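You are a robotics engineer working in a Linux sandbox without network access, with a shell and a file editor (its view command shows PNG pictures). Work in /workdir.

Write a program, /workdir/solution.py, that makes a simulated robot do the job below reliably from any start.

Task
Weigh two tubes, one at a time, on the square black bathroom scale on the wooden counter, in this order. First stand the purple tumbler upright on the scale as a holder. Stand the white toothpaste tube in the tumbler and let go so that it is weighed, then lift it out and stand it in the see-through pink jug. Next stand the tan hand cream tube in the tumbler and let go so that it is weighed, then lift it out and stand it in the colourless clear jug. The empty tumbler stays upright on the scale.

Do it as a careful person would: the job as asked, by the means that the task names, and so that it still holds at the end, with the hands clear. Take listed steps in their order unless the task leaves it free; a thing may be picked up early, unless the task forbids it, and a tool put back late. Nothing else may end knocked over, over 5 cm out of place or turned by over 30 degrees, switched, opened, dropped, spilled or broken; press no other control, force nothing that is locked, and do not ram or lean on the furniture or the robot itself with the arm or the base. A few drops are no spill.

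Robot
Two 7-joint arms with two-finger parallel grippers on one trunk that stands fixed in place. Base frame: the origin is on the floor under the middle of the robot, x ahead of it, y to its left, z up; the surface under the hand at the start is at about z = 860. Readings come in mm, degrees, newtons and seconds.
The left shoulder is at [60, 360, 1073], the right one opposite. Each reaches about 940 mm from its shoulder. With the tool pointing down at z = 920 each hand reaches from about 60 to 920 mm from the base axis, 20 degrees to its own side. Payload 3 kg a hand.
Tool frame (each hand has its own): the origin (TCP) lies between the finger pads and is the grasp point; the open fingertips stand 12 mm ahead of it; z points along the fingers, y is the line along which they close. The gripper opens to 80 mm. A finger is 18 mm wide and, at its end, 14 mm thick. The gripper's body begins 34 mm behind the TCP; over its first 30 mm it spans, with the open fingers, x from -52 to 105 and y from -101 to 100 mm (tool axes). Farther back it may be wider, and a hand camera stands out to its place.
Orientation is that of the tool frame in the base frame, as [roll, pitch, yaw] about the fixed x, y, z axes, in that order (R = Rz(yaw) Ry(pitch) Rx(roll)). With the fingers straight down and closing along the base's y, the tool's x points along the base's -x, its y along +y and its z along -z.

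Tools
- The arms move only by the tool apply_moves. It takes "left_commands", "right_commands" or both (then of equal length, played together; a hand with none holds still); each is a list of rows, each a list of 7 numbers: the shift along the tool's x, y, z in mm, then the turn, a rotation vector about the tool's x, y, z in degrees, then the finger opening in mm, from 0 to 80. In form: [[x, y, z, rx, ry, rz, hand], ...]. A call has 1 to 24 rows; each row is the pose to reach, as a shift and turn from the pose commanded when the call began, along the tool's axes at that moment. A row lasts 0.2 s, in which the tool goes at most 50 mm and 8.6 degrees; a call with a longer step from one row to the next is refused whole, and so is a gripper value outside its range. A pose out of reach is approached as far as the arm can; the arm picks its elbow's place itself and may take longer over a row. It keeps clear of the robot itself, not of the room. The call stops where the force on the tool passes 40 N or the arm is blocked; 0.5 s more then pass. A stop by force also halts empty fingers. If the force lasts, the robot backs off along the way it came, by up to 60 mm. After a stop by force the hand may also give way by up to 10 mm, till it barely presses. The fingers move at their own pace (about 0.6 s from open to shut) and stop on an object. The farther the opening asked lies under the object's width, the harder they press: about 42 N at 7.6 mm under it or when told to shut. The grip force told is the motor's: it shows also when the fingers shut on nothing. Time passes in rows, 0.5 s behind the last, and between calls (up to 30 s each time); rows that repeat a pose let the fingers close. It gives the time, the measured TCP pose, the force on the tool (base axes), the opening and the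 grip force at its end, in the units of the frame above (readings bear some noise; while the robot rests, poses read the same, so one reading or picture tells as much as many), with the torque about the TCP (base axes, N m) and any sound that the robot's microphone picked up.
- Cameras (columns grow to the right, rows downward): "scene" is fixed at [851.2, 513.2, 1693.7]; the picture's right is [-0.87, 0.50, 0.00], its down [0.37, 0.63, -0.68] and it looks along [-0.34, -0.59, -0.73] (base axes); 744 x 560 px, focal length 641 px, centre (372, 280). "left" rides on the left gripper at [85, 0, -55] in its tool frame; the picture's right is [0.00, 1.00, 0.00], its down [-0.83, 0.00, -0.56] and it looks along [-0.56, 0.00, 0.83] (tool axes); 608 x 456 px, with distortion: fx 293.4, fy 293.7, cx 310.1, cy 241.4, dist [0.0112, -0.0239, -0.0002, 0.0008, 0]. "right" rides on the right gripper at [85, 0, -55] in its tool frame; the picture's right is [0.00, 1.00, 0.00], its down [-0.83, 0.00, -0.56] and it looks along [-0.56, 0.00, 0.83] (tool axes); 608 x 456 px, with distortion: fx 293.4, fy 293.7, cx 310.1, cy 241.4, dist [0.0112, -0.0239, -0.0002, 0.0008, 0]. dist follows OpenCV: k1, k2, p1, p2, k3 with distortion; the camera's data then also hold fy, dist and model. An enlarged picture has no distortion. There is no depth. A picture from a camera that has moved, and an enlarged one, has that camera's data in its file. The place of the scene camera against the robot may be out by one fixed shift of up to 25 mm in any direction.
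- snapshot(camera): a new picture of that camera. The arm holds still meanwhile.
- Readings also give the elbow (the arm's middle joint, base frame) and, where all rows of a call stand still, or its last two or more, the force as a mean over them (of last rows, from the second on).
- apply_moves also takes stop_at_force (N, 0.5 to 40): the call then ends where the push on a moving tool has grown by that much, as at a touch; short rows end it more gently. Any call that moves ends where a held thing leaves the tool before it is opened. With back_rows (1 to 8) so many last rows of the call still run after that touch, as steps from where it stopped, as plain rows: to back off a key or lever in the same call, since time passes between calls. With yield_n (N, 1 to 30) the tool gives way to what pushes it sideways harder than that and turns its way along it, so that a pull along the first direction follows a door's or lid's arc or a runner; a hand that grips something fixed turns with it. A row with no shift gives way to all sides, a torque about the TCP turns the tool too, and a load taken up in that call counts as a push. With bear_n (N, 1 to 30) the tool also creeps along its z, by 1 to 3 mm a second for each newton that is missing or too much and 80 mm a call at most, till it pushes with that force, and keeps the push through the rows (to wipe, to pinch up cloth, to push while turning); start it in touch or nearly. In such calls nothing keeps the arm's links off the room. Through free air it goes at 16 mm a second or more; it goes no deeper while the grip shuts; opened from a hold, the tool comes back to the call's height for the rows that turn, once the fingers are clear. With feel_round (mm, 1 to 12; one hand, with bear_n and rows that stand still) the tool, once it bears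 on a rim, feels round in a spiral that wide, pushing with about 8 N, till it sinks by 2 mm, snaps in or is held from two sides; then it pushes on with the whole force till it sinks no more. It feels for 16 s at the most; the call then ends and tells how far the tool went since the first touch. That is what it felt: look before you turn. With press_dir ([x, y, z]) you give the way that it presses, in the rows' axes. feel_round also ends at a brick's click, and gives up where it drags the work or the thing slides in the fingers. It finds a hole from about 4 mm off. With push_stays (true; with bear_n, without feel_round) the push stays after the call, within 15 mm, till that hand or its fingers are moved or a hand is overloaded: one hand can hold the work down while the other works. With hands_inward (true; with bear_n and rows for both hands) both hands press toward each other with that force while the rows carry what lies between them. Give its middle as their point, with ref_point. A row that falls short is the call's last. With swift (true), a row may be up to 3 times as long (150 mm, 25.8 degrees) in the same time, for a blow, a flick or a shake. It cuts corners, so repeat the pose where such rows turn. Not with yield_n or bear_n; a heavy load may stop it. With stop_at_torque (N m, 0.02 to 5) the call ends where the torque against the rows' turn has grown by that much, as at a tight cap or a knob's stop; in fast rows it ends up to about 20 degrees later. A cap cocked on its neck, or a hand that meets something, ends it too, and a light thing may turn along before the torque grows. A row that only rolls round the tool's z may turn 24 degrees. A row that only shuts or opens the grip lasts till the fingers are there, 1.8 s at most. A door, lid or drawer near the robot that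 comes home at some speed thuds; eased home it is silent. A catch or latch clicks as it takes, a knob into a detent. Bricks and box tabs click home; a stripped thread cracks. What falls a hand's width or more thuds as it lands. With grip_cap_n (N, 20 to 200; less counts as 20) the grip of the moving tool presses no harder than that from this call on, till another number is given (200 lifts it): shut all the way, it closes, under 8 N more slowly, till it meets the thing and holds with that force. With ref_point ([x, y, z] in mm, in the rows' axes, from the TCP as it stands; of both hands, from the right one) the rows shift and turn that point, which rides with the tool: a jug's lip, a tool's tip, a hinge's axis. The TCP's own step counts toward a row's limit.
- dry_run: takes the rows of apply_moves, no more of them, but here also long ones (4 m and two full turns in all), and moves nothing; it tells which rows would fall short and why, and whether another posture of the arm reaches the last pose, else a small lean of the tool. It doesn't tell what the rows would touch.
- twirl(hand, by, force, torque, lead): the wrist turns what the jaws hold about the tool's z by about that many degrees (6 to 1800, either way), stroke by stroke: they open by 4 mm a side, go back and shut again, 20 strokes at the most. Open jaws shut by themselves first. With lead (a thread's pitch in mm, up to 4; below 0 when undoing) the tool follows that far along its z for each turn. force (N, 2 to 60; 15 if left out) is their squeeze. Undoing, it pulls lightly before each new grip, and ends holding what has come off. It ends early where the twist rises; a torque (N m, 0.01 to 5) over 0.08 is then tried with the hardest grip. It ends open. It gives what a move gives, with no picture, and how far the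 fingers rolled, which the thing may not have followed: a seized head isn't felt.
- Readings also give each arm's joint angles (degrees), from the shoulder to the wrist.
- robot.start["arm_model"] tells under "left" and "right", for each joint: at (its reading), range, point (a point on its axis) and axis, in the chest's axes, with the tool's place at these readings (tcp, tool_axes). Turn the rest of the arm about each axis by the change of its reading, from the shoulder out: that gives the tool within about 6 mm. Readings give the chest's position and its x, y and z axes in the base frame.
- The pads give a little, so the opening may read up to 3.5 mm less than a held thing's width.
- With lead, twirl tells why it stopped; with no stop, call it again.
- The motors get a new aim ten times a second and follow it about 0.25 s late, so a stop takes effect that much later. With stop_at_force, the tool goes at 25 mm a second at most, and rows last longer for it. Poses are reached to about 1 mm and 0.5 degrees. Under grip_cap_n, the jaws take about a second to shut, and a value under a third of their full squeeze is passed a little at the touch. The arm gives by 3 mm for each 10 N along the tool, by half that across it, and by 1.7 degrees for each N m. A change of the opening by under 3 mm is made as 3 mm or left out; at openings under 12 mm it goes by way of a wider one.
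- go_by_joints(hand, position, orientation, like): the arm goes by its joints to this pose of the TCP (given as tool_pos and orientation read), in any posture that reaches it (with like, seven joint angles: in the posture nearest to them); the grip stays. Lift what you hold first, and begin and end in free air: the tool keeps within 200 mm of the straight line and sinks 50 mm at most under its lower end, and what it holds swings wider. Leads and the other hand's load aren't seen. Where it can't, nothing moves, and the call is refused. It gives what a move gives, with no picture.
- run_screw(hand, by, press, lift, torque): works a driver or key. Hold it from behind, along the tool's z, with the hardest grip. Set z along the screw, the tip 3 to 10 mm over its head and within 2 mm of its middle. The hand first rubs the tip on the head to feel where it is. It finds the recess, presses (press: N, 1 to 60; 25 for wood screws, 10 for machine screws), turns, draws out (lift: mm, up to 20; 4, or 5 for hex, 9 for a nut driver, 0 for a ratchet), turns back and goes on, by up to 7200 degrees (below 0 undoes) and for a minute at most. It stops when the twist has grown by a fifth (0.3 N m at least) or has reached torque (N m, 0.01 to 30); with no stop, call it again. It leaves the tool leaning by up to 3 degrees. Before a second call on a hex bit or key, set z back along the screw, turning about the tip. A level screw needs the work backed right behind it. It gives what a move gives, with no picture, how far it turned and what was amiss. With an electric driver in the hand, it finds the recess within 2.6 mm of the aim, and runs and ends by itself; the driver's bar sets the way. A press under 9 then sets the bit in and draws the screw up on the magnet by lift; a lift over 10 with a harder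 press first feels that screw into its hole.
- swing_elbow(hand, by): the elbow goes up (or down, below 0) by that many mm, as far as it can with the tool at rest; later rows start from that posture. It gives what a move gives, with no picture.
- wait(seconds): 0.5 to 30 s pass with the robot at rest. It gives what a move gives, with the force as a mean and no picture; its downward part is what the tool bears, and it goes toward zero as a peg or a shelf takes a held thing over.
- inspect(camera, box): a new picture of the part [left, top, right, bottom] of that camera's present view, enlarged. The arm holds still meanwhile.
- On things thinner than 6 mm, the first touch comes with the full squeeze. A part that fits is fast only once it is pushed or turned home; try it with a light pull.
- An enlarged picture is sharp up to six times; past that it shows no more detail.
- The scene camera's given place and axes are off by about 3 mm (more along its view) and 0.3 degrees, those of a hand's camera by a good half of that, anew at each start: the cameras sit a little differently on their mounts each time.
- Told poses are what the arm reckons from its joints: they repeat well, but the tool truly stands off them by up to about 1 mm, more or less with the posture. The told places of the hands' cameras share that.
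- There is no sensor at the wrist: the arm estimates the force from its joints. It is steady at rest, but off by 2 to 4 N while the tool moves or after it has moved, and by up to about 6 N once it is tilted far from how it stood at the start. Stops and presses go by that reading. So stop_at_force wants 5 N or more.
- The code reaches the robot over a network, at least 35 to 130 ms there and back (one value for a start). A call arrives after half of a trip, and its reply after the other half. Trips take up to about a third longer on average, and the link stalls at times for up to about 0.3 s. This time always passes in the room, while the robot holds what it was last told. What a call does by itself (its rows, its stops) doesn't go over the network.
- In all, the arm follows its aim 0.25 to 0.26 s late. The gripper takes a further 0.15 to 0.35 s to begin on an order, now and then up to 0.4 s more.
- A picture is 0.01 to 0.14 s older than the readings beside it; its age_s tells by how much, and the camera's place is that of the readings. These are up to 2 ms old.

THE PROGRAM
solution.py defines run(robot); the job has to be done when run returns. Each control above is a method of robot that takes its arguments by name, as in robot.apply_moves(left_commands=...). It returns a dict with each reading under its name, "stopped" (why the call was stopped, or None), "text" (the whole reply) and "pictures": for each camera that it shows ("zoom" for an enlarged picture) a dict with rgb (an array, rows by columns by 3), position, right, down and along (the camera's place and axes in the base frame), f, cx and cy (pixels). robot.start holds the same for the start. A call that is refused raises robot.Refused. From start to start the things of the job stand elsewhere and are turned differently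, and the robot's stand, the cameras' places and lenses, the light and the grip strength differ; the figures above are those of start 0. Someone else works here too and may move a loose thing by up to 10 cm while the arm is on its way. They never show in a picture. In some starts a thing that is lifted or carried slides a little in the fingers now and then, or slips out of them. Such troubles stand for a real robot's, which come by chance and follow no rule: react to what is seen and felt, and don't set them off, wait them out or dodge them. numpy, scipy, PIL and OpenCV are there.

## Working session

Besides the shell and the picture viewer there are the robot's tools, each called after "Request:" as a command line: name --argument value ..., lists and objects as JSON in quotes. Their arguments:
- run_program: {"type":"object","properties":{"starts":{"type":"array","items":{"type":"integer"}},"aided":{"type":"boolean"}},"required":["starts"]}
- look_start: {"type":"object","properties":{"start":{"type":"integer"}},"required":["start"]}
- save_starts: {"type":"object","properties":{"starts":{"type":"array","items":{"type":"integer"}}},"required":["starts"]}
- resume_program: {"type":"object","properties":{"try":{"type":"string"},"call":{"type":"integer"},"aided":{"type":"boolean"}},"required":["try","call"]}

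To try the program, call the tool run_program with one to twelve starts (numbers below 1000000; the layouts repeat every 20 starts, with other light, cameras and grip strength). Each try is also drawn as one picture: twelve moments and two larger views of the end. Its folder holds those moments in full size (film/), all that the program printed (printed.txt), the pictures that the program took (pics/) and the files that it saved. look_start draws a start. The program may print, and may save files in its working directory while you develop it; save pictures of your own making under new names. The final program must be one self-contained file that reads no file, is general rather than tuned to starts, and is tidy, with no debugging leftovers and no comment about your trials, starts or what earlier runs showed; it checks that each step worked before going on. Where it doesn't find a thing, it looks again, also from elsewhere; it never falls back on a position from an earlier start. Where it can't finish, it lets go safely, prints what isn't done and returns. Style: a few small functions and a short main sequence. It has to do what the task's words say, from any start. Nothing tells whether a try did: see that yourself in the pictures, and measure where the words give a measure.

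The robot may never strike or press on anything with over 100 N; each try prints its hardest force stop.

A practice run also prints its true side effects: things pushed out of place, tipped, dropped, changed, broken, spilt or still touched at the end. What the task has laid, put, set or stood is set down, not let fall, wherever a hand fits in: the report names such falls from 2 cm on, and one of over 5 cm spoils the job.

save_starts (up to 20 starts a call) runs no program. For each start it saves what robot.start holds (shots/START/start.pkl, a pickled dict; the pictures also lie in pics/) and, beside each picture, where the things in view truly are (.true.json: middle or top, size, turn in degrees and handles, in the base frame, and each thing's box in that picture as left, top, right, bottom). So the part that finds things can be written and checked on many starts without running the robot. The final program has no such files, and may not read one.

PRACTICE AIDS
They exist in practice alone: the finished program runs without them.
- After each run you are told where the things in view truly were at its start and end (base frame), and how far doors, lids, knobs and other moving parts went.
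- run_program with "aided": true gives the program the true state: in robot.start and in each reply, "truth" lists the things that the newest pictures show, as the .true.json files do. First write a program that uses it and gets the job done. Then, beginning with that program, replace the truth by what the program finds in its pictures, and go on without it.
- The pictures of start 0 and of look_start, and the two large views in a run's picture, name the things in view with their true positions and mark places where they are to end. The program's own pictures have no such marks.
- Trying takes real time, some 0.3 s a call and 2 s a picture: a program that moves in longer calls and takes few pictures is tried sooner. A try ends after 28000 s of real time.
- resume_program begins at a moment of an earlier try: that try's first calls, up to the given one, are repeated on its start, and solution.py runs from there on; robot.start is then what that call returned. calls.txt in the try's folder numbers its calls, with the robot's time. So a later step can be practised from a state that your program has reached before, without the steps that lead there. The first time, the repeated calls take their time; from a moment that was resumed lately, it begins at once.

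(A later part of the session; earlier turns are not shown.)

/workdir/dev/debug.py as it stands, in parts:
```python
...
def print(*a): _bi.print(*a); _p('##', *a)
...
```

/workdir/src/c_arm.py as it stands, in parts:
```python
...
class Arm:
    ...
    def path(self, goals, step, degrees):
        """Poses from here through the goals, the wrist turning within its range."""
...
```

Request:
run_program --starts '[310,311,312,313,314,315,316,317,318,319]'

```text
start 310: the program ran to its end; ended at 300 s after 169 calls; force stops 0; side effects: none; picture: runs/023_start310/film.png
truly, at the start (base frame, mm): tumbler middle [581.0, -92.0, 912.0], turned -128.0 degrees; bathroom scale pan top [622.0, -300.0, 884.0], turned 90.0 degrees; toothpaste tube middle [597.0, 17.0, 935.0], turned -11.0 degrees; water mug middle [750.0, -22.0, 917.0], turned 90.0 degrees; hand cream tube middle [545.0, 204.0, 922.0], turned 119.0 degrees; water mug middle [696.0, 262.0, 917.0], turned -12.0 degrees; bathroom scale middle [640.0, -300.0, 872.0], turned 90.0 degrees; label printer print button middle [650.0, 438.0, 901.0], slid to -0.0 (shut 0.0, open 2.0)
truly, at the end (base frame, mm): tumbler middle [585.0, -231.0, 936.0], turned -122.0 degrees; bathroom scale pan top [622.0, -300.0, 884.0], turned 90.0 degrees; toothpaste tube middle [752.0, -40.0, 939.0], turned -140.0 degrees; water mug middle [750.0, -22.0, 917.0], turned 90.0 degrees; hand cream tube middle [676.0, 266.0, 926.0], turned 129.0 degrees; water mug middle [696.0, 262.0, 917.0], turned -12.0 degrees; label printer switch middle [649.0, 485.0, 903.0], turned to 0.0 degrees (shut 0.0, open 24.0); label printer print button middle [650.0, 438.0, 901.0], slid to -0.0 (shut 0.0, open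 2.0); label printer middle [690.0, 460.0, 880.0], turned -90.0 degrees; label printer tape lid middle [726.0, 460.0, 905.0], turned to -0.0 degrees (shut 0.0, open 100.0); carbon monoxide alarm test button middle [660.0, 672.0, 891.0], slid to -0.0 (shut 0.0, open 2.0)
truly, parts that move: label printer print button slides from 0 (shut) to 2 (open) mm: -0 at the start, -0 to -0 on the way, -0 at the end; label printer switch turns from 0 (shut) to 24 (open) degrees: 0 at the start, 0 to 0 on the way, 0 at the end; label printer tape lid turns from 0 (shut) to 100 (open) degrees: -0 at the start, -0 to -0 on the way, -0 at the end; carbon monoxide alarm test button slides from 0 (shut) to 2 (open) mm: -0 at the start, -0 to -0 on the way, -0 at the end; shoe dryer timer turns from 0 (shut) to 180 (open) degrees: 0 at the start, 0 to 0 on the way, 0 at the end; dehumidifier switch turns from 0 (shut) to 24 (open) degrees: -0 at the start, -0 to -0 on the way, -0 at the end; labels drawer slides from 0 (shut) to 465 (open) mm: 0 at the start, 0 to 0 on the way, 0 at the end; carbon monoxide alarm battery lid turns from 0 (shut) to 120 (open) degrees: -0 at the start, -0 to -0 on the way, -0 at the end
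Looking again: the tumbler is not where it was.
Done.

start 311: the program ran to its end; ended at 263 s after 158 calls; force stops 0; side effects: none; picture: runs/023_start311/film.png
truly, at the start (base frame, mm): tumbler middle [501.0, 64.0, 912.0], turned -149.0 degrees; bathroom scale pan top [572.0, -250.0, 884.0], turned 90.0 degrees; toothpaste tube middle [498.0, 153.0, 935.0], turned -17.0 degrees; water mug middle [663.0, 22.0, 917.0], turned -86.0 degrees; hand cream tube middle [488.0, 298.0, 922.0], turned 178.0 degrees; water mug middle [615.0, 268.0, 917.0], turned 105.0 degrees; label printer print button middle [600.0, 488.0, 901.0], slid to -0.0 (shut 0.0, open 2.0); label printer switch middle [599.0, 535.0, 903.0], turned to 0.0 degrees (shut 0.0, open 24.0); label printer tape lid middle [676.0, 510.0, 905.0], turned to -0.0 degrees (shut 0.0, open 100.0); label printer middle [640.0, 510.0, 880.0], turned -90.0 degrees
truly, at the end (base frame, mm): tumbler middle [578.0, -238.0, 936.0], turned -149.0 degrees; bathroom scale pan top [572.0, -250.0, 884.0], turned 90.0 degrees; toothpaste tube middle [664.0, 41.0, 939.0], turned 3.0 degrees; water mug middle [663.0, 22.0, 917.0], turned -86.0 degrees; hand cream tube middle [620.0, 253.0, 926.0], turned 128.0 degrees; water mug middle [615.0, 268.0, 917.0], turned 105.0 degrees; label printer switch middle [599.0, 535.0, 903.0], turned to 0.0 degrees (shut 0.0, open 24.0); label printer print button middle [600.0, 488.0, 901.0], slid to -0.0 (shut 0.0, open 2.0); label printer middle [640.0, 510.0, 880.0], turned -90.0 degrees; label printer tape lid middle [676.0, 510.0, 905.0], turned to -0.0 degrees (shut 0.0, open 100.0); face cloth middle [612.0, -682.0, 863.0], its own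 corners [[503.0, -544.0, 863.0], [474.0, -781.0, 863.0], [713.0, -813.0, 863.0], [743.0, -576.0, 863.0]], 100% lying open
truly, parts that move: label printer print button slides from 0 (shut) to 2 (open) mm: -0 at the start, -0 to -0 on the way, -0 at the end; label printer switch turns from 0 (shut) to 24 (open) degrees: 0 at the start, 0 to 0 on the way, 0 at the end; label printer tape lid turns from 0 (shut) to 100 (open) degrees: -0 at the start, -0 to -0 on the way, -0 at the end; carbon monoxide alarm test button slides from 0 (shut) to 2 (open) mm: -0 at the start, -0 to -0 on the way, -0 at the end; shoe dryer timer turns from 0 (shut) to 180 (open) degrees: 0 at the start, 0 to 0 on the way, 0 at the end; dehumidifier switch turns from 0 (shut) to 24 (open) degrees: -0 at the start, -0 to -0 on the way, -0 at the end; kettle switch turns from 0 (shut) to 14 (open) degrees: 0 at the start, 0 to 0 on the way, 0 at the end
Done.

start 312: the program ran to its end; ended at 458 s after 236 calls; force stops 0; side effects: none; picture: runs/023_start312/film.png
truly, at the start (base frame, mm): tumbler middle [489.0, 27.0, 912.0], turned 155.0 degrees; bathroom scale pan top [572.0, -300.0, 884.0], turned 90.0 degrees; toothpaste tube middle [520.0, 154.0, 935.0], turned -95.0 degrees; water mug middle [661.0, -3.0, 917.0], turned -77.0 degrees; hand cream tube middle [495.0, 277.0, 922.0], turned 100.0 degrees; water mug middle [673.0, 219.0, 917.0], turned -87.0 degrees; label printer print button middle [600.0, 438.0, 901.0], slid to -0.0 (shut 0.0, open 2.0); label printer switch middle [600.0, 485.0, 903.0], turned to 0.0 degrees (shut 0.0, open 24.0); label printer tape lid middle [676.0, 460.0, 905.0], turned to -0.0 degrees (shut 0.0, open 100.0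); label printer middle [640.0, 460.0, 880.0], turned -90.0 degrees; bathroom scale middle [590.0, -300.0, 872.0], turned 90.0 degrees; dehumidifier switch middle [892.0, -265.0, 1128.0], turned to -0.0 degrees (shut 0.0, open 24.0); shoe dryer timer middle [850.0, 10.0, 958.0], turned to 0.0 degrees (shut 0.0, open 180.0); polishing pad middle [795.0, -250.0, 875.0]
truly, at the end (base frame, mm): tumbler middle [557.0, -252.0, 936.0], turned 155.0 degrees; bathroom scale pan top [572.0, -300.0, 884.0], turned 90.0 degrees; toothpaste tube middle [658.0, 11.0, 939.0], turned -113.0 degrees; water mug middle [661.0, -3.0, 917.0], turned -77.0 degrees; hand cream tube middle [670.0, 244.0, 926.0], turned 130.0 degrees; water mug middle [673.0, 219.0, 917.0], turned -87.0 degrees; label printer switch middle [600.0, 485.0, 903.0], turned to 0.0 degrees (shut 0.0, open 24.0); label printer print button middle [600.0, 438.0, 901.0], slid to -0.0 (shut 0.0, open 2.0); label printer middle [640.0, 460.0, 880.0], turned -90.0 degrees; label printer tape lid middle [676.0, 460.0, 905.0], turned to -0.0 degrees (shut 0.0, open 100.0); carbon monoxide alarm test button middle [610.0, 672.0, 891.0], slid to -0.0 (shut 0.0, open 2.0); bathroom scale middle [590.0, -300.0, 872.0], turned 90.0 degrees; carbon monoxide alarm middle [639.0, 680.0, 875.0], turned -90.0 degrees
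truly, parts that move: label printer print button slides from 0 (shut) to 2 (open) mm: -0 at the start, -0 to -0 on the way, -0 at the end; label printer switch turns from 0 (shut) to 24 (open) degrees: 0 at the start, 0 to 0 on the way, 0 at the end; label printer tape lid turns from 0 (shut) to 100 (open) degrees: -0 at the start, -0 to -0 on the way, -0 at the end; dehumidifier switch turns from 0 (shut) to 24 (open) degrees: -0 at the start, -0 to -0 on the way, -0 at the end; shoe dryer timer turns from 0 (shut) to 180 (open) degrees: 0 at the start, 0 to 0 on the way, 0 at the end; carbon monoxide alarm test button slides from 0 (shut) to 2 (open) mm: -0 at the start, -0 to -0 on the way, -0 at the end; carbon monoxide alarm battery lid turns from 0 (shut) to 120 (open) degrees: -0 at the start, -0 to -0 on the way, -0 at the end
Looking again: the toothpaste slipped from the fingers.
Looking again: the toothpaste slipped from the fingers.
Looking again: the toothpaste slipped from the fingers.
Done.

start 313: the program ran to its end; ended at 481 s after 252 calls; force stops 0; side effects: none; picture: runs/023_start313/film.png
truly, at the start (base frame, mm): tumbler middle [604.0, -19.0, 912.0], turned -83.0 degrees; bathroom scale pan top [672.0, -250.0, 884.0], turned 90.0 degrees; toothpaste tube middle [571.0, 123.0, 935.0], turned 5.0 degrees; water mug middle [800.0, 28.0, 917.0], turned 90.0 degrees; hand cream tube middle [655.0, 286.0, 922.0], turned 135.0 degrees; water mug middle [778.0, 255.0, 917.0], turned 70.0 degrees; dehumidifier switch middle [992.0, -215.0, 1128.0], turned to -0.0 degrees (shut 0.0, open 24.0); bathroom scale middle [690.0, -250.0, 872.0], turned 90.0 degrees; label printer print button middle [700.0, 488.0,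 901.0], slid to -0.0 (shut 0.0, open 2.0)
truly, at the end (base frame, mm): tumbler middle [632.0, -183.0, 936.0], turned -84.0 degrees; bathroom scale pan top [672.0, -250.0, 884.0], turned 90.0 degrees; toothpaste tube middle [799.0, 13.0, 939.0], turned -19.0 degrees; water mug middle [800.0, 28.0, 917.0], turned 90.0 degrees; hand cream tube middle [770.0, 240.0, 926.0], turned 128.0 degrees; water mug middle [778.0, 255.0, 917.0], turned 70.0 degrees; label printer switch middle [699.0, 535.0, 903.0], turned to 0.0 degrees (shut 0.0, open 24.0); label printer print button middle [700.0, 488.0, 901.0], slid to -0.0 (shut 0.0, open 2.0)
truly, parts that move: dehumidifier switch turns from 0 (shut) to 24 (open) degrees: -0 at the start, -0 to -0 on the way, -0 at the end; label printer print button slides from 0 (shut) to 2 (open) mm: -0 at the start, -0 to -0 on the way, -0 at the end; label printer switch turns from 0 (shut) to 24 (open) degrees: 0 at the start, 0 to 0 on the way, 0 at the end; shoe dryer timer turns from 0 (shut) to 180 (open) degrees: 0 at the start, 0 to 0 on the way, 0 at the end; labels drawer slides from 0 (shut) to 465 (open) mm: 0 at the start, 0 to 0 on the way, 0 at the end; label printer tape lid turns from 0 (shut) to 100 (open) degrees: -0 at the start, -0 to -0 on the way, -0 at the end
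Looking again: the toothpaste slipped from the fingers.
Looking again: the toothpaste slipped from the fingers.
Looking again: the hand cream slipped from the fingers.
Looking again: the hand cream slipped from the fingers.
Done.

start 314: the program ran to its end; ended at 278 s after 154 calls; force stops 0; side effects: none; picture: runs/023_start314/film.png
truly, at the start (base frame, mm): tumbler middle [539.0, -6.0, 912.0], turned 107.0 degrees; bathroom scale pan top [622.0, -250.0, 884.0], turned 90.0 degrees; toothpaste tube middle [534.0, 78.0, 935.0], turned -45.0 degrees; water mug middle [716.0, 51.0, 917.0], turned -80.0 degrees; hand cream tube middle [559.0, 173.0, 922.0], turned -128.0 degrees; water mug middle [695.0, 223.0, 917.0], turned -170.0 degrees; dehumidifier switch middle [942.0, -215.0, 1128.0], turned to -0.0 degrees (shut 0.0, open 24.0); bathroom scale middle [640.0, -250.0, 872.0], turned 90.0 degrees; label printer print button middle [650.0, 488.0, 901.0], slid to -0.0 (shut 0.0, open 2.0); label printer switch middle [649.0, 535.0, 903.0], turned to 0.0 degrees (shut 0.0, open 24.0); polishing pad middle [845.0, -200.0, 875.0]; label printer tape lid middle [726.0, 510.0, 905.0], turned to -0.0 degrees (shut 0.0, open 100.0); label printer middle [690.0, 510.0, 880.0], turned -90.0 degrees; open beeswax tin middle [830.0, -330.0, 871.0], turned -90.0 degrees; dehumidifier middle [1020.0, -150.0, 1012.0], turned -90.0 degrees
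truly, at the end (base frame, mm): tumbler middle [609.0, -212.0, 936.0], turned 106.0 degrees; bathroom scale pan top [622.0, -250.0, 884.0], turned 90.0 degrees; toothpaste tube middle [715.0, 70.0, 939.0], turned -43.0 degrees; water mug middle [716.0, 51.0, 917.0], turned -80.0 degrees; hand cream tube middle [714.0, 227.0, 926.0], turned -48.0 degrees; water mug middle [695.0, 223.0, 917.0], turned -170.0 degrees; label printer switch middle [649.0, 535.0, 903.0], turned to 0.0 degrees (shut 0.0, open 24.0); label printer print button middle [650.0, 488.0, 901.0], slid to -0.0 (shut 0.0, open 2.0); label printer middle [690.0, 510.0, 880.0], turned -90.0 degrees; label printer tape lid middle [726.0, 510.0, 905.0], turned to -0.0 degrees (shut 0.0, open 100.0)
truly, parts that move: dehumidifier switch turns from 0 (shut) to 24 (open) degrees: -0 at the start, -0 to -0 on the way, -0 at the end; label printer print button slides from 0 (shut) to 2 (open) mm: -0 at the start, -0 to -0 on the way, -0 at the end; label printer switch turns from 0 (shut) to 24 (open) degrees: 0 at the start, 0 to 0 on the way, 0 at the end; label printer tape lid turns from 0 (shut) to 100 (open) degrees: -0 at the start, -0 to -0 on the way, -0 at the end; shoe dryer timer turns from 0 (shut) to 180 (open) degrees: 0 at the start, 0 to 0 on the way, 0 at the end; labels drawer slides from 0 (shut) to 465 (open) mm: 0 at the start, 0 to 0 on the way, 0 at the end
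Done.

start 315: the program ran to its end; ended at 303 s after 172 calls; force stops 0; side effects: none; picture: runs/023_start315/film.png
truly, at the start (base frame, mm): tumbler middle [479.0, -86.0, 912.0], turned -147.0 degrees; bathroom scale pan top [572.0, -300.0, 884.0], turned 90.0 degrees; toothpaste tube middle [509.0, 6.0, 935.0], turned -145.0 degrees; water mug middle [644.0, -39.0, 917.0], turned -180.0 degrees; hand cream tube middle [527.0, 142.0, 922.0], turned -37.0 degrees; water mug middle [667.0, 229.0, 917.0], turned 96.0 degrees; dehumidifier switch middle [892.0, -265.0, 1128.0], turned to -0.0 degrees (shut 0.0, open 24.0); label printer print button middle [600.0, 438.0, 901.0], slid to -0.0 (shut 0.0, open 2.0); label printer tape lid middle [676.0, 460.0, 905.0], turned to -0.0 degrees (shut 0.0, open 100.0); bathroom scale middle [590.0, -300.0, 872.0], turned 90.0 degrees; label printer switch middle [600.0, 485.0, 903.0], turned to 0.0 degrees (shut 0.0, open 24.0); label printer middle [640.0, 460.0, 880.0], turned -90.0 degrees; shoe dryer timer middle [850.0, 10.0, 958.0], turned to 0.0 degrees (shut 0.0, open 180.0); polishing pad middle [795.0, -250.0, 875.0]; open beeswax tin middle [780.0, -380.0, 871.0], turned -90.0 degrees; shoe dryer middle [931.0, 160.0, 945.0], turned -90.0 degrees
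truly, at the end (base frame, mm): tumbler middle [559.0, -249.0, 936.0], turned -146.0 degrees; bathroom scale pan top [572.0, -300.0, 884.0], turned 90.0 degrees; toothpaste tube middle [665.0, -44.0, 939.0], turned 128.0 degrees; water mug middle [644.0, -39.0, 917.0], turned -180.0 degrees; hand cream tube middle [671.0, 212.0, 926.0], turned -47.0 degrees; water mug middle [667.0, 229.0, 917.0], turned 96.0 degrees; label printer switch middle [600.0, 485.0, 903.0], turned to 0.0 degrees (shut 0.0, open 24.0); label printer print button middle [600.0, 438.0, 901.0], slid to -0.0 (shut 0.0, open 2.0); label printer middle [640.0, 460.0, 880.0], turned -90.0 degrees; label printer tape lid middle [676.0, 460.0, 905.0], turned to -0.0 degrees (shut 0.0, open 100.0); carbon monoxide alarm test button middle [610.0, 672.0, 891.0], slid to -0.0 (shut 0.0, open 2.0); bathroom scale middle [590.0, -300.0, 872.0], turned 90.0 degrees; carbon monoxide alarm middle [639.0, 680.0, 875.0], turned -90.0 degrees
truly, parts that move: dehumidifier switch turns from 0 (shut) to 24 (open) degrees: -0 at the start, -0 to -0 on the way, -0 at the end; label printer print button slides from 0 (shut) to 2 (open) mm: -0 at the start, -0 to -0 on the way, -0 at the end; label printer tape lid turns from 0 (shut) to 100 (open) degrees: -0 at the start, -0 to -0 on the way, -0 at the end; label printer switch turns from 0 (shut) to 24 (open) degrees: 0 at the start, 0 to 0 on the way, 0 at the end; shoe dryer timer turns from 0 (shut) to 180 (open) degrees: 0 at the start, 0 to 0 on the way, 0 at the end; carbon monoxide alarm test button slides from 0 (shut) to 2 (open) mm: -0 at the start, -0 to -0 on the way, -0 at the end; labels drawer slides from 0 (shut) to 465 (open) mm: 0 at the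 start, 0 to 0 on the way, 0 at the end
Looking again: the tumbler is not where it was.
Done.

start 316: the program ran to its end; ended at 322 s after 177 calls; force stops 0; side effects: none; picture: runs/023_start316/film.png
truly, at the start (base frame, mm): tumbler middle [591.0, 24.0, 912.0], turned 176.0 degrees; bathroom scale pan top [672.0, -300.0, 884.0], turned 90.0 degrees; toothpaste tube middle [570.0, 102.0, 935.0], turned -142.0 degrees; water mug middle [756.0, -28.0, 917.0], turned -81.0 degrees; hand cream tube middle [619.0, 220.0, 922.0], turned 178.0 degrees; water mug middle [776.0, 180.0, 917.0], turned 79.0 degrees; label printer print button middle [700.0, 438.0, 901.0], slid to -0.0 (shut 0.0, open 2.0)
truly, at the end (base frame, mm): tumbler middle [604.0, -215.0, 936.0], turned 176.0 degrees; bathroom scale pan top [672.0, -300.0, 884.0], turned 90.0 degrees; toothpaste tube middle [753.0, -9.0, 939.0], turned 138.0 degrees; water mug middle [756.0, -28.0, 917.0], turned -81.0 degrees; hand cream tube middle [776.0, 162.0, 926.0], turned 138.0 degrees; water mug middle [776.0, 180.0, 917.0], turned 79.0 degrees; label printer switch middle [700.0, 485.0, 903.0], turned to 0.0 degrees (shut 0.0, open 24.0); label printer print button middle [700.0, 438.0, 901.0], slid to -0.0 (shut 0.0, open 2.0)
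truly, parts that move: label printer print button slides from 0 (shut) to 2 (open) mm: -0 at the start, -0 to -0 on the way, -0 at the end; label printer switch turns from 0 (shut) to 24 (open) degrees: 0 at the start, 0 to 0 on the way, 0 at the end; shoe dryer timer turns from 0 (shut) to 180 (open) degrees: 0 at the start, 0 to 0 on the way, 0 at the end; labels drawer slides from 0 (shut) to 465 (open) mm: 0 at the start, 0 to 0 on the way, 0 at the end; label printer tape lid turns from 0 (shut) to 100 (open) degrees: -0 at the start, -0 to -0 on the way, -0 at the end; dehumidifier switch turns from 0 (shut) to 24 (open) degrees: -0 at the start, -0 to -0 on the way, -0 at the end
Looking again: the tumbler is not where it was.
Done.

start 317: the program ran to its end; ended at 295 s after 170 calls; force stops 0; side effects: none; picture: runs/023_start317/film.png
truly, at the start (base frame, mm): tumbler middle [533.0, -78.0, 912.0], turned -106.0 degrees; bathroom scale pan top [622.0, -300.0, 884.0], turned 90.0 degrees; toothpaste tube middle [556.0, 7.0, 935.0], turned -123.0 degrees; water mug middle [718.0, -26.0, 917.0], turned -78.0 degrees; hand cream tube middle [567.0, 229.0, 922.0], turned 172.0 degrees; water mug middle [689.0, 214.0, 917.0], turned -175.0 degrees; label printer print button middle [650.0, 438.0, 901.0], slid to -0.0 (shut 0.0, open 2.0); bathroom scale middle [640.0, -300.0, 872.0], turned 90.0 degrees; label printer switch middle [650.0, 485.0, 903.0], turned to 0.0 degrees (shut 0.0, open 24.0); label printer tape lid middle [726.0, 460.0, 905.0], turned to -0.0 degrees (shut 0.0, open 100.0); dehumidifier switch middle [942.0, -265.0, 1128.0], turned to -0.0 degrees (shut 0.0, open 24.0); label printer middle [690.0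, 460.0, 880.0], turned -90.0 degrees
truly, at the end (base frame, mm): tumbler middle [585.0, -231.0, 936.0], turned -106.0 degrees; bathroom scale pan top [622.0, -300.0, 884.0], turned 90.0 degrees; toothpaste tube middle [717.0, -10.0, 939.0], turned -120.0 degrees; water mug middle [718.0, -26.0, 917.0], turned -78.0 degrees; hand cream tube middle [708.0, 217.0, 926.0], turned 131.0 degrees; water mug middle [689.0, 214.0, 917.0], turned -175.0 degrees; label printer switch middle [650.0, 485.0, 903.0], turned to 0.0 degrees (shut 0.0, open 24.0); label printer print button middle [650.0, 438.0, 901.0], slid to -0.0 (shut 0.0, open 2.0); label printer middle [690.0, 460.0, 880.0], turned -90.0 degrees; label printer tape lid middle [726.0, 460.0, 905.0], turned to -0.0 degrees (shut 0.0, open 100.0); carbon monoxide alarm test button middle [660.0, 672.0, 891.0], slid to -0.0 (shut 0.0, open 2.0)
truly, parts that move: label printer print button slides from 0 (shut) to 2 (open) mm: -0 at the start, -0 to -0 on the way, -0 at the end; label printer switch turns from 0 (shut) to 24 (open) degrees: 0 at the start, 0 to 0 on the way, 0 at the end; label printer tape lid turns from 0 (shut) to 100 (open) degrees: -0 at the start, -0 to -0 on the way, -0 at the end; dehumidifier switch turns from 0 (shut) to 24 (open) degrees: -0 at the start, -0 to -0 on the way, -0 at the end; carbon monoxide alarm test button slides from 0 (shut) to 2 (open) mm: -0 at the start, -0 to -0 on the way, -0 at the end; shoe dryer timer turns from 0 (shut) to 180 (open) degrees: 0 at the start, 0 to 0 on the way, 0 at the end; labels drawer slides from 0 (shut) to 465 (open) mm: 0 at the start, 0 to 0 on the way, 0 at the end
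Looking again: the tumbler is not where it was.
Done.

start 318: the program ran to its end; ended at 315 s after 177 calls; force stops 0; side effects: none; picture: runs/023_start318/film.png
truly, at the start (base frame, mm): tumbler middle [611.0, -95.0, 912.0], turned 58.0 degrees; bathroom scale pan top [672.0, -350.0, 884.0], turned 90.0 degrees; toothpaste tube middle [600.0, 14.0, 935.0], turned -140.0 degrees; water mug middle [758.0, -82.0, 917.0], turned 104.0 degrees; hand cream tube middle [613.0, 236.0, 922.0], turned 16.0 degrees; water mug middle [752.0, 151.0, 917.0], turned 130.0 degrees; label printer print button middle [700.0, 388.0, 901.0], slid to -0.0 (shut 0.0, open 2.0); label printer switch middle [699.0, 435.0, 903.0], turned to 0.0 degrees (shut 0.0, open 24.0); dehumidifier switch middle [992.0, -315.0, 1128.0], turned to -0.0 degrees (shut 0.0, open 24.0); label printer tape lid middle [776.0, 410.0, 905.0], turned to -0.0 degrees (shut 0.0, open 100.0); label printer middle [740.0, 410.0, 880.0], turned -90.0 degrees; bathroom scale middle [690.0, -350.0, 872.0], turned 90.0 degrees; shoe dryer timer middle [950.0, -40.0, 958.0], turned to 0.0 degrees (shut 0.0, open 180.0)
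truly, at the end (base frame, mm): tumbler middle [612.0, -253.0, 936.0], turned 59.0 degrees; bathroom scale pan top [672.0, -350.0, 884.0], turned 90.0 degrees; toothpaste tube middle [763.0, -100.0, 939.0], turned 179.0 degrees; water mug middle [758.0, -82.0, 917.0], turned 104.0 degrees; hand cream tube middle [765.0, 140.0, 926.0], turned -44.0 degrees; water mug middle [752.0, 151.0, 917.0], turned 130.0 degrees; label printer switch middle [699.0, 435.0, 903.0], turned to 0.0 degrees (shut 0.0, open 24.0); label printer print button middle [700.0, 388.0, 901.0], slid to -0.0 (shut 0.0, open 2.0)
truly, parts that move: label printer print button slides from 0 (shut) to 2 (open) mm: -0 at the start, -0 to -0 on the way, -0 at the end; label printer switch turns from 0 (shut) to 24 (open) degrees: 0 at the start, 0 to 0 on the way, 0 at the end; dehumidifier switch turns from 0 (shut) to 24 (open) degrees: -0 at the start, -0 to -0 on the way, -0 at the end; label printer tape lid turns from 0 (shut) to 100 (open) degrees: -0 at the start, -0 to -0 on the way, -0 at the end; shoe dryer timer turns from 0 (shut) to 180 (open) degrees: 0 at the start, 0 to 0 on the way, 0 at the end; labels drawer slides from 0 (shut) to 465 (open) mm: 0 at the start, 0 to 0 on the way, 0 at the end; carbon monoxide alarm test button slides from 0 (shut) to 2 (open) mm: -0 at the start, -0 to -0 on the way, -0 at the end; carbon monoxide alarm battery lid turns from 0 (shut) to 120 (open) degrees: -0 at the start, -0 to -0 on the way, -0 at the end
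Looking again: the tumbler is not where it was.
Done.

start 319: the program ran to its end; ended at 274 s after 155 calls; force stops 0; side effects: none; picture: runs/023_start319/film.png
truly, at the start (base frame, mm): tumbler middle [466.0, -3.0, 912.0], turned 98.0 degrees; bathroom scale pan top [572.0, -250.0, 884.0], turned 90.0 degrees; toothpaste tube middle [466.0, 76.0, 935.0], turned -106.0 degrees; water mug middle [700.0, 28.0, 917.0], turned 90.0 degrees; hand cream tube middle [519.0, 177.0, 922.0], turned -121.0 degrees; water mug middle [649.0, 220.0, 917.0], turned 51.0 degrees; label printer print button middle [600.0, 488.0, 901.0], slid to -0.0 (shut 0.0, open 2.0); dehumidifier switch middle [892.0, -215.0, 1128.0], turned to -0.0 degrees (shut 0.0, open 24.0); label printer tape lid middle [676.0, 510.0, 905.0], turned to -0.0 degrees (shut 0.0, open 100.0); label printer switch middle [599.0, 535.0, 903.0], turned to 0.0 degrees (shut 0.0, open 24.0); label printer middle [640.0, 510.0, 880.0], turned -90.0 degrees; bathroom scale middle [590.0, -250.0, 872.0], turned 90.0 degrees; polishing pad middle [795.0, -200.0, 875.0]; dehumidifier middle [970.0, -150.0, 1012.0], turned -90.0 degrees; shoe dryer timer middle [850.0, 60.0, 958.0], turned to 0.0 degrees (shut 0.0, open 180.0)
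truly, at the end (base frame, mm): tumbler middle [580.0, -232.0, 936.0], turned 99.0 degrees; bathroom scale pan top [572.0, -250.0, 884.0], turned 90.0 degrees; toothpaste tube middle [702.0, 10.0, 939.0], turned 19.0 degrees; water mug middle [700.0, 28.0, 917.0], turned 90.0 degrees; hand cream tube middle [639.0, 210.0, 926.0], turned -52.0 degrees; water mug middle [649.0, 220.0, 917.0], turned 51.0 degrees; label printer switch middle [599.0, 535.0, 903.0], turned to 0.0 degrees (shut 0.0, open 24.0); label printer print button middle [600.0, 488.0, 901.0], slid to -0.0 (shut 0.0, open 2.0); label printer middle [640.0, 510.0, 880.0], turned -90.0 degrees; label printer tape lid middle [676.0, 510.0, 905.0], turned to -0.0 degrees (shut 0.0, open 100.0); face cloth middle [612.0, -682.0, 863.0], its own corners [[503.0, -544.0, 863.0], [474.0, -781.0, 863.0], [713.0, -813.0, 863.0], [743.0, -576.0, 863.0]], 100% lying open
truly, parts that move: label printer print button slides from 0 (shut) to 2 (open) mm: -0 at the start, -0 to -0 on the way, -0 at the end; dehumidifier switch turns from 0 (shut) to 24 (open) degrees: -0 at the start, -0 to -0 on the way, -0 at the end; label printer tape lid turns from 0 (shut) to 100 (open) degrees: -0 at the start, -0 to -0 on the way, -0 at the end; label printer switch turns from 0 (shut) to 24 (open) degrees: 0 at the start, 0 to 0 on the way, 0 at the end; shoe dryer timer turns from 0 (shut) to 180 (open) degrees: 0 at the start, 0 to 0 on the way, 0 at the end; carbon monoxide alarm test button slides from 0 (shut) to 2 (open) mm: -0 at the start, -0 to -0 on the way, -0 at the end; kettle switch turns from 0 (shut) to 14 (open) degrees: 0 at the start, 0 to 0 on the way, 0 at the end
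Done.
```

```bash
cd /workdir && ls runs/023_start312/pics | head -8 && grep -n -B6 ' wait' runs/023_start312/calls.txt | head -20 && ls runs/023_start312/pics | wc -l && grep -c -E 'snapshot|inspect' runs/023_start312/calls.txt
```

```text
000_left.json
000_left.png
000_right.json
000_right.png
000_scene.json
000_scene.png
010_left.json
010_left.png
140-140 306.0 s apply_moves
141-141 309.1 s apply_moves
142-142 310.5 s apply_moves
143-143 312.0 s apply_moves
144-144 312.1 s inspect
145-145 312.1 s snapshot
146:146 315.9 s wait
--
189-189 376.2 s apply_moves
190-190 379.0 s apply_moves
191-191 380.4 s apply_moves
192-192 381.9 s apply_moves
193-193 381.9 s snapshot
194-194 382.0 s inspect
195:195 385.9 s wait
162
78
```

```bash
cd /workdir && ls runs/023_start312/pics | grep png | tr '\n' ' ' | cut -c1-900; echo; sed -n 1,14p runs/023_start312/calls.txt
```

```text
000_left.png 000_right.png 000_scene.png 010_left.png 013_left.png 015_right.png 018_right.png 024_zoom.png 025_right.png 027_zoom.png 028_right.png 034_zoom.png 035_right.png 044_zoom.png 045_right.png 050_zoom.png 051_right.png 054_zoom.png 055_right.png 070_left.png 072_left.png 075_right.png 077_right.png 083_zoom.png 084_right.png 086_zoom.png 087_right.png 101_left.png 104_left.png 106_right.png 108_right.png 113_zoom.png 114_right.png 116_zoom.png 117_right.png 132_left.png 135_left.png 137_right.png 139_right.png 142_left.png 144_left.png 146_right.png 149_right.png 154_zoom.png 155_right.png 157_zoom.png 158_right.png 164_zoom.png 165_right.png 172_zoom.png 173_right.png 180_zoom.png 181_right.png 183_zoom.png 184_right.png 189_zoom.png 190_right.png 198_zoom.png 199_right.png 205_left.png 206_zoom.png 209_left.png 210_zoom.png 216_left.png 217_zoom.png 225_left.png 226_zoom.png

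1 1.0 s apply_moves
2 4.5 s apply_moves
3 5.5 s apply_moves
4 9.1 s apply_moves
5 10.0 s apply_moves
6 11.0 s apply_moves
7 14.3 s apply_moves
8 14.3 s snapshot
9 17.7 s apply_moves
10 17.8 s snapshot
11 21.0 s apply_moves
12 21.0 s snapshot
13 24.4 s apply_moves
14 24.4 s snapshot
```

```bash
cd /workdir && cat > dev/weighed.py <<'E'
import sys,glob,os,re,json,numpy as np
from PIL import Image, ImageDraw
tiles=[]
for d in sorted(sum((glob.glob('runs/'+p) for p in sys.argv[2:]),[])):
    calls=[l.split()[-1] for l in open(d+'/calls.txt') if l.strip()]
    pics=[p for p in sorted(glob.glob(d+'/pics/*.png')) if not os.path.basename(p).startswith('000')]
    k=0
    for c in calls:
        if c in('snapshot','inspect'): k+=1
        if c=='wait':
            pair=pics[k-2:k]
            z=[p for p in pair if 'zoom' in p] or pair
            im=Image.open(z[0]).convert('RGB').resize((300,225))
            ImageDraw.Draw(im).text((4,4),d.split('start')[1]+' '+os.path.basename(z[0]),fill=(255,255,0))
            tiles.append(im)
n=4
sheet=Image.new('RGB',(300*n,225*((len(tiles)+n-1)//n)))
for i,t in enumerate(tiles): sheet.paste(t,(300*(i%n),225*(i//n)))
sheet.save(sys.argv[1]); print(len(tiles))
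E
python dev/weighed.py /tmp/w1.png '023_*' && python dev/weighed.py /tmp/w2.png '022_*'
```

```text
20
20
```

View /tmp/w1.png

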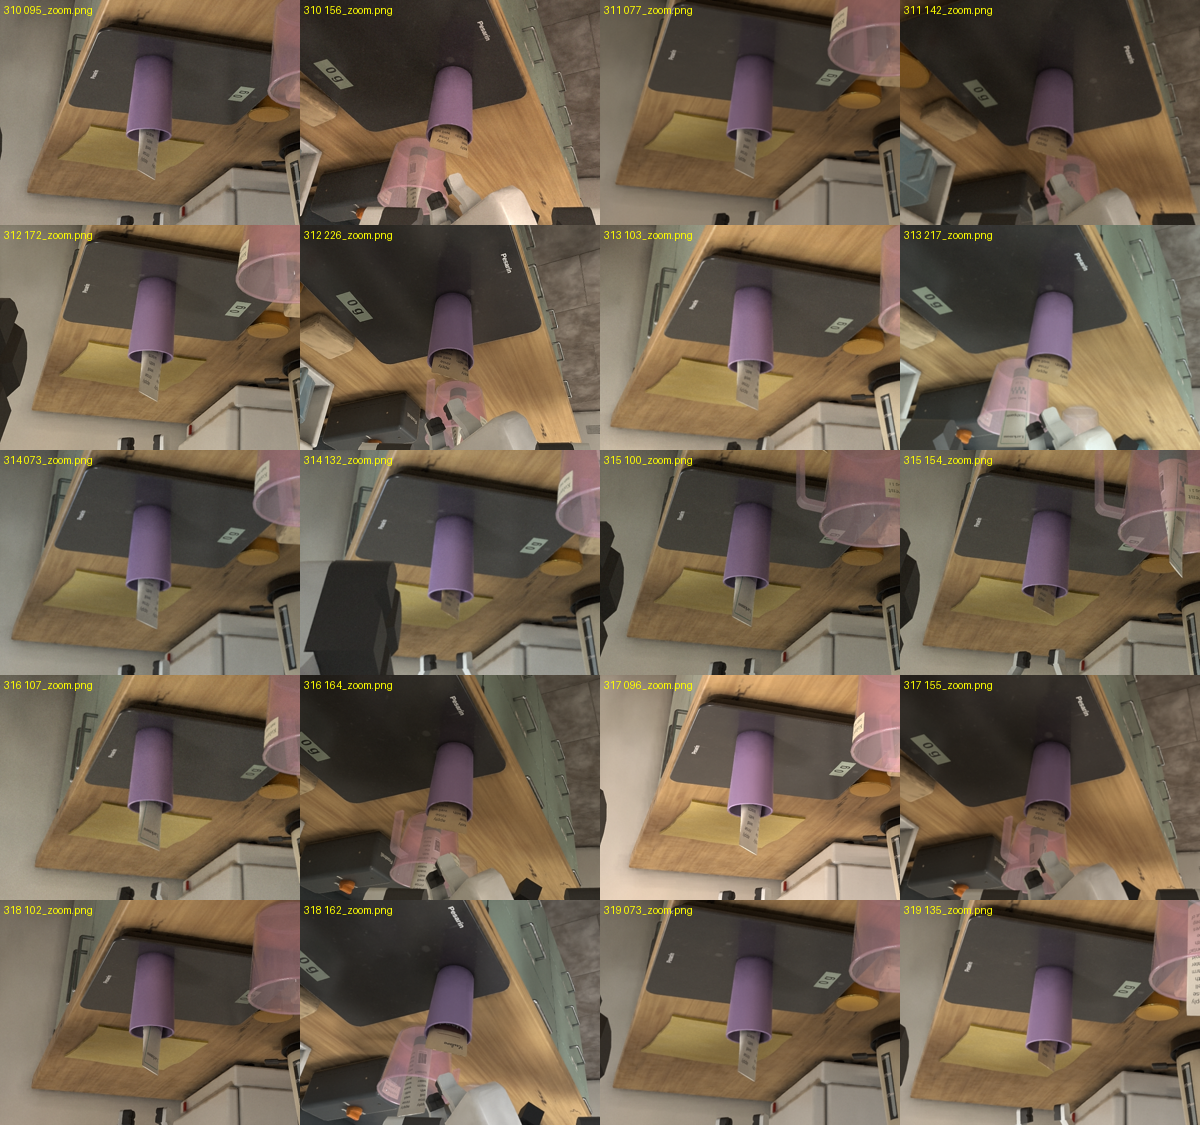

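View /tmp/w2.png

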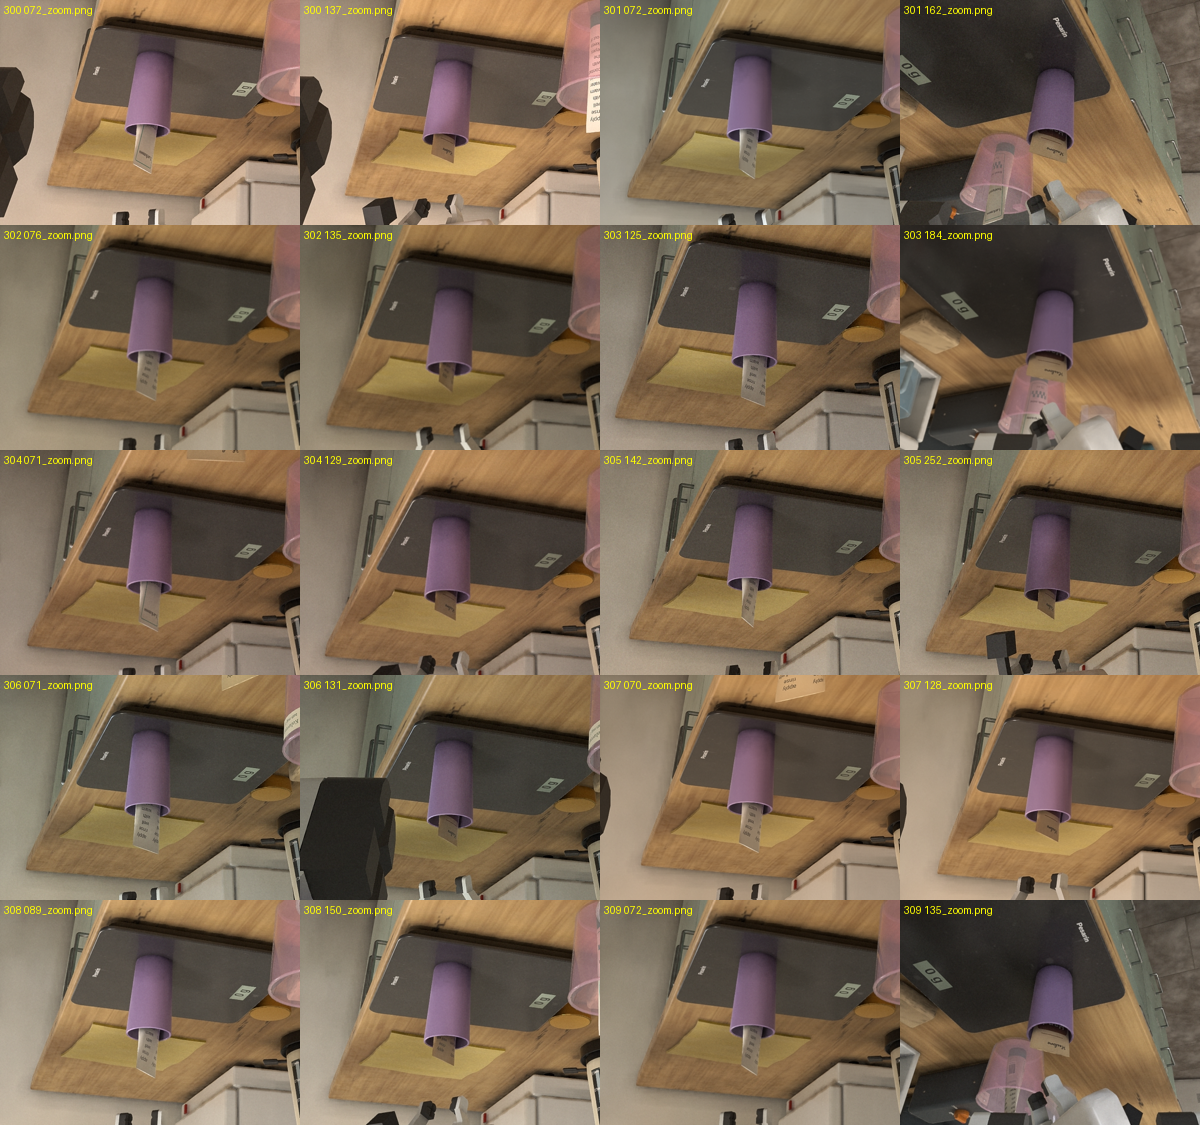

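```bash
cd /workdir && cmp solution.py runs/023_start319/solution.py && cmp solution.py runs/022_start300/solution.py && echo same && grep -n -E 'open\(|truth|pickle|imwrite|\.save\(' solution.py; grep -c slipped runs/02[23]_*/printed.txt | grep -v ':0'; cat runs/02[23]_*/printed.txt | sort | uniq -c
```

```text
same
runs/022_start301/printed.txt:1
runs/022_start303/printed.txt:1
runs/022_start305/printed.txt:4
runs/023_start312/printed.txt:3
runs/023_start313/printed.txt:4
     20 Done.
      5 Looking again: the hand cream slipped from the fingers.
      6 Looking again: the toothpaste slipped from the fingers.
      6 Looking again: the tumbler is not where it was.
      2 Looking again: the tumbler slipped from the fingers.
```

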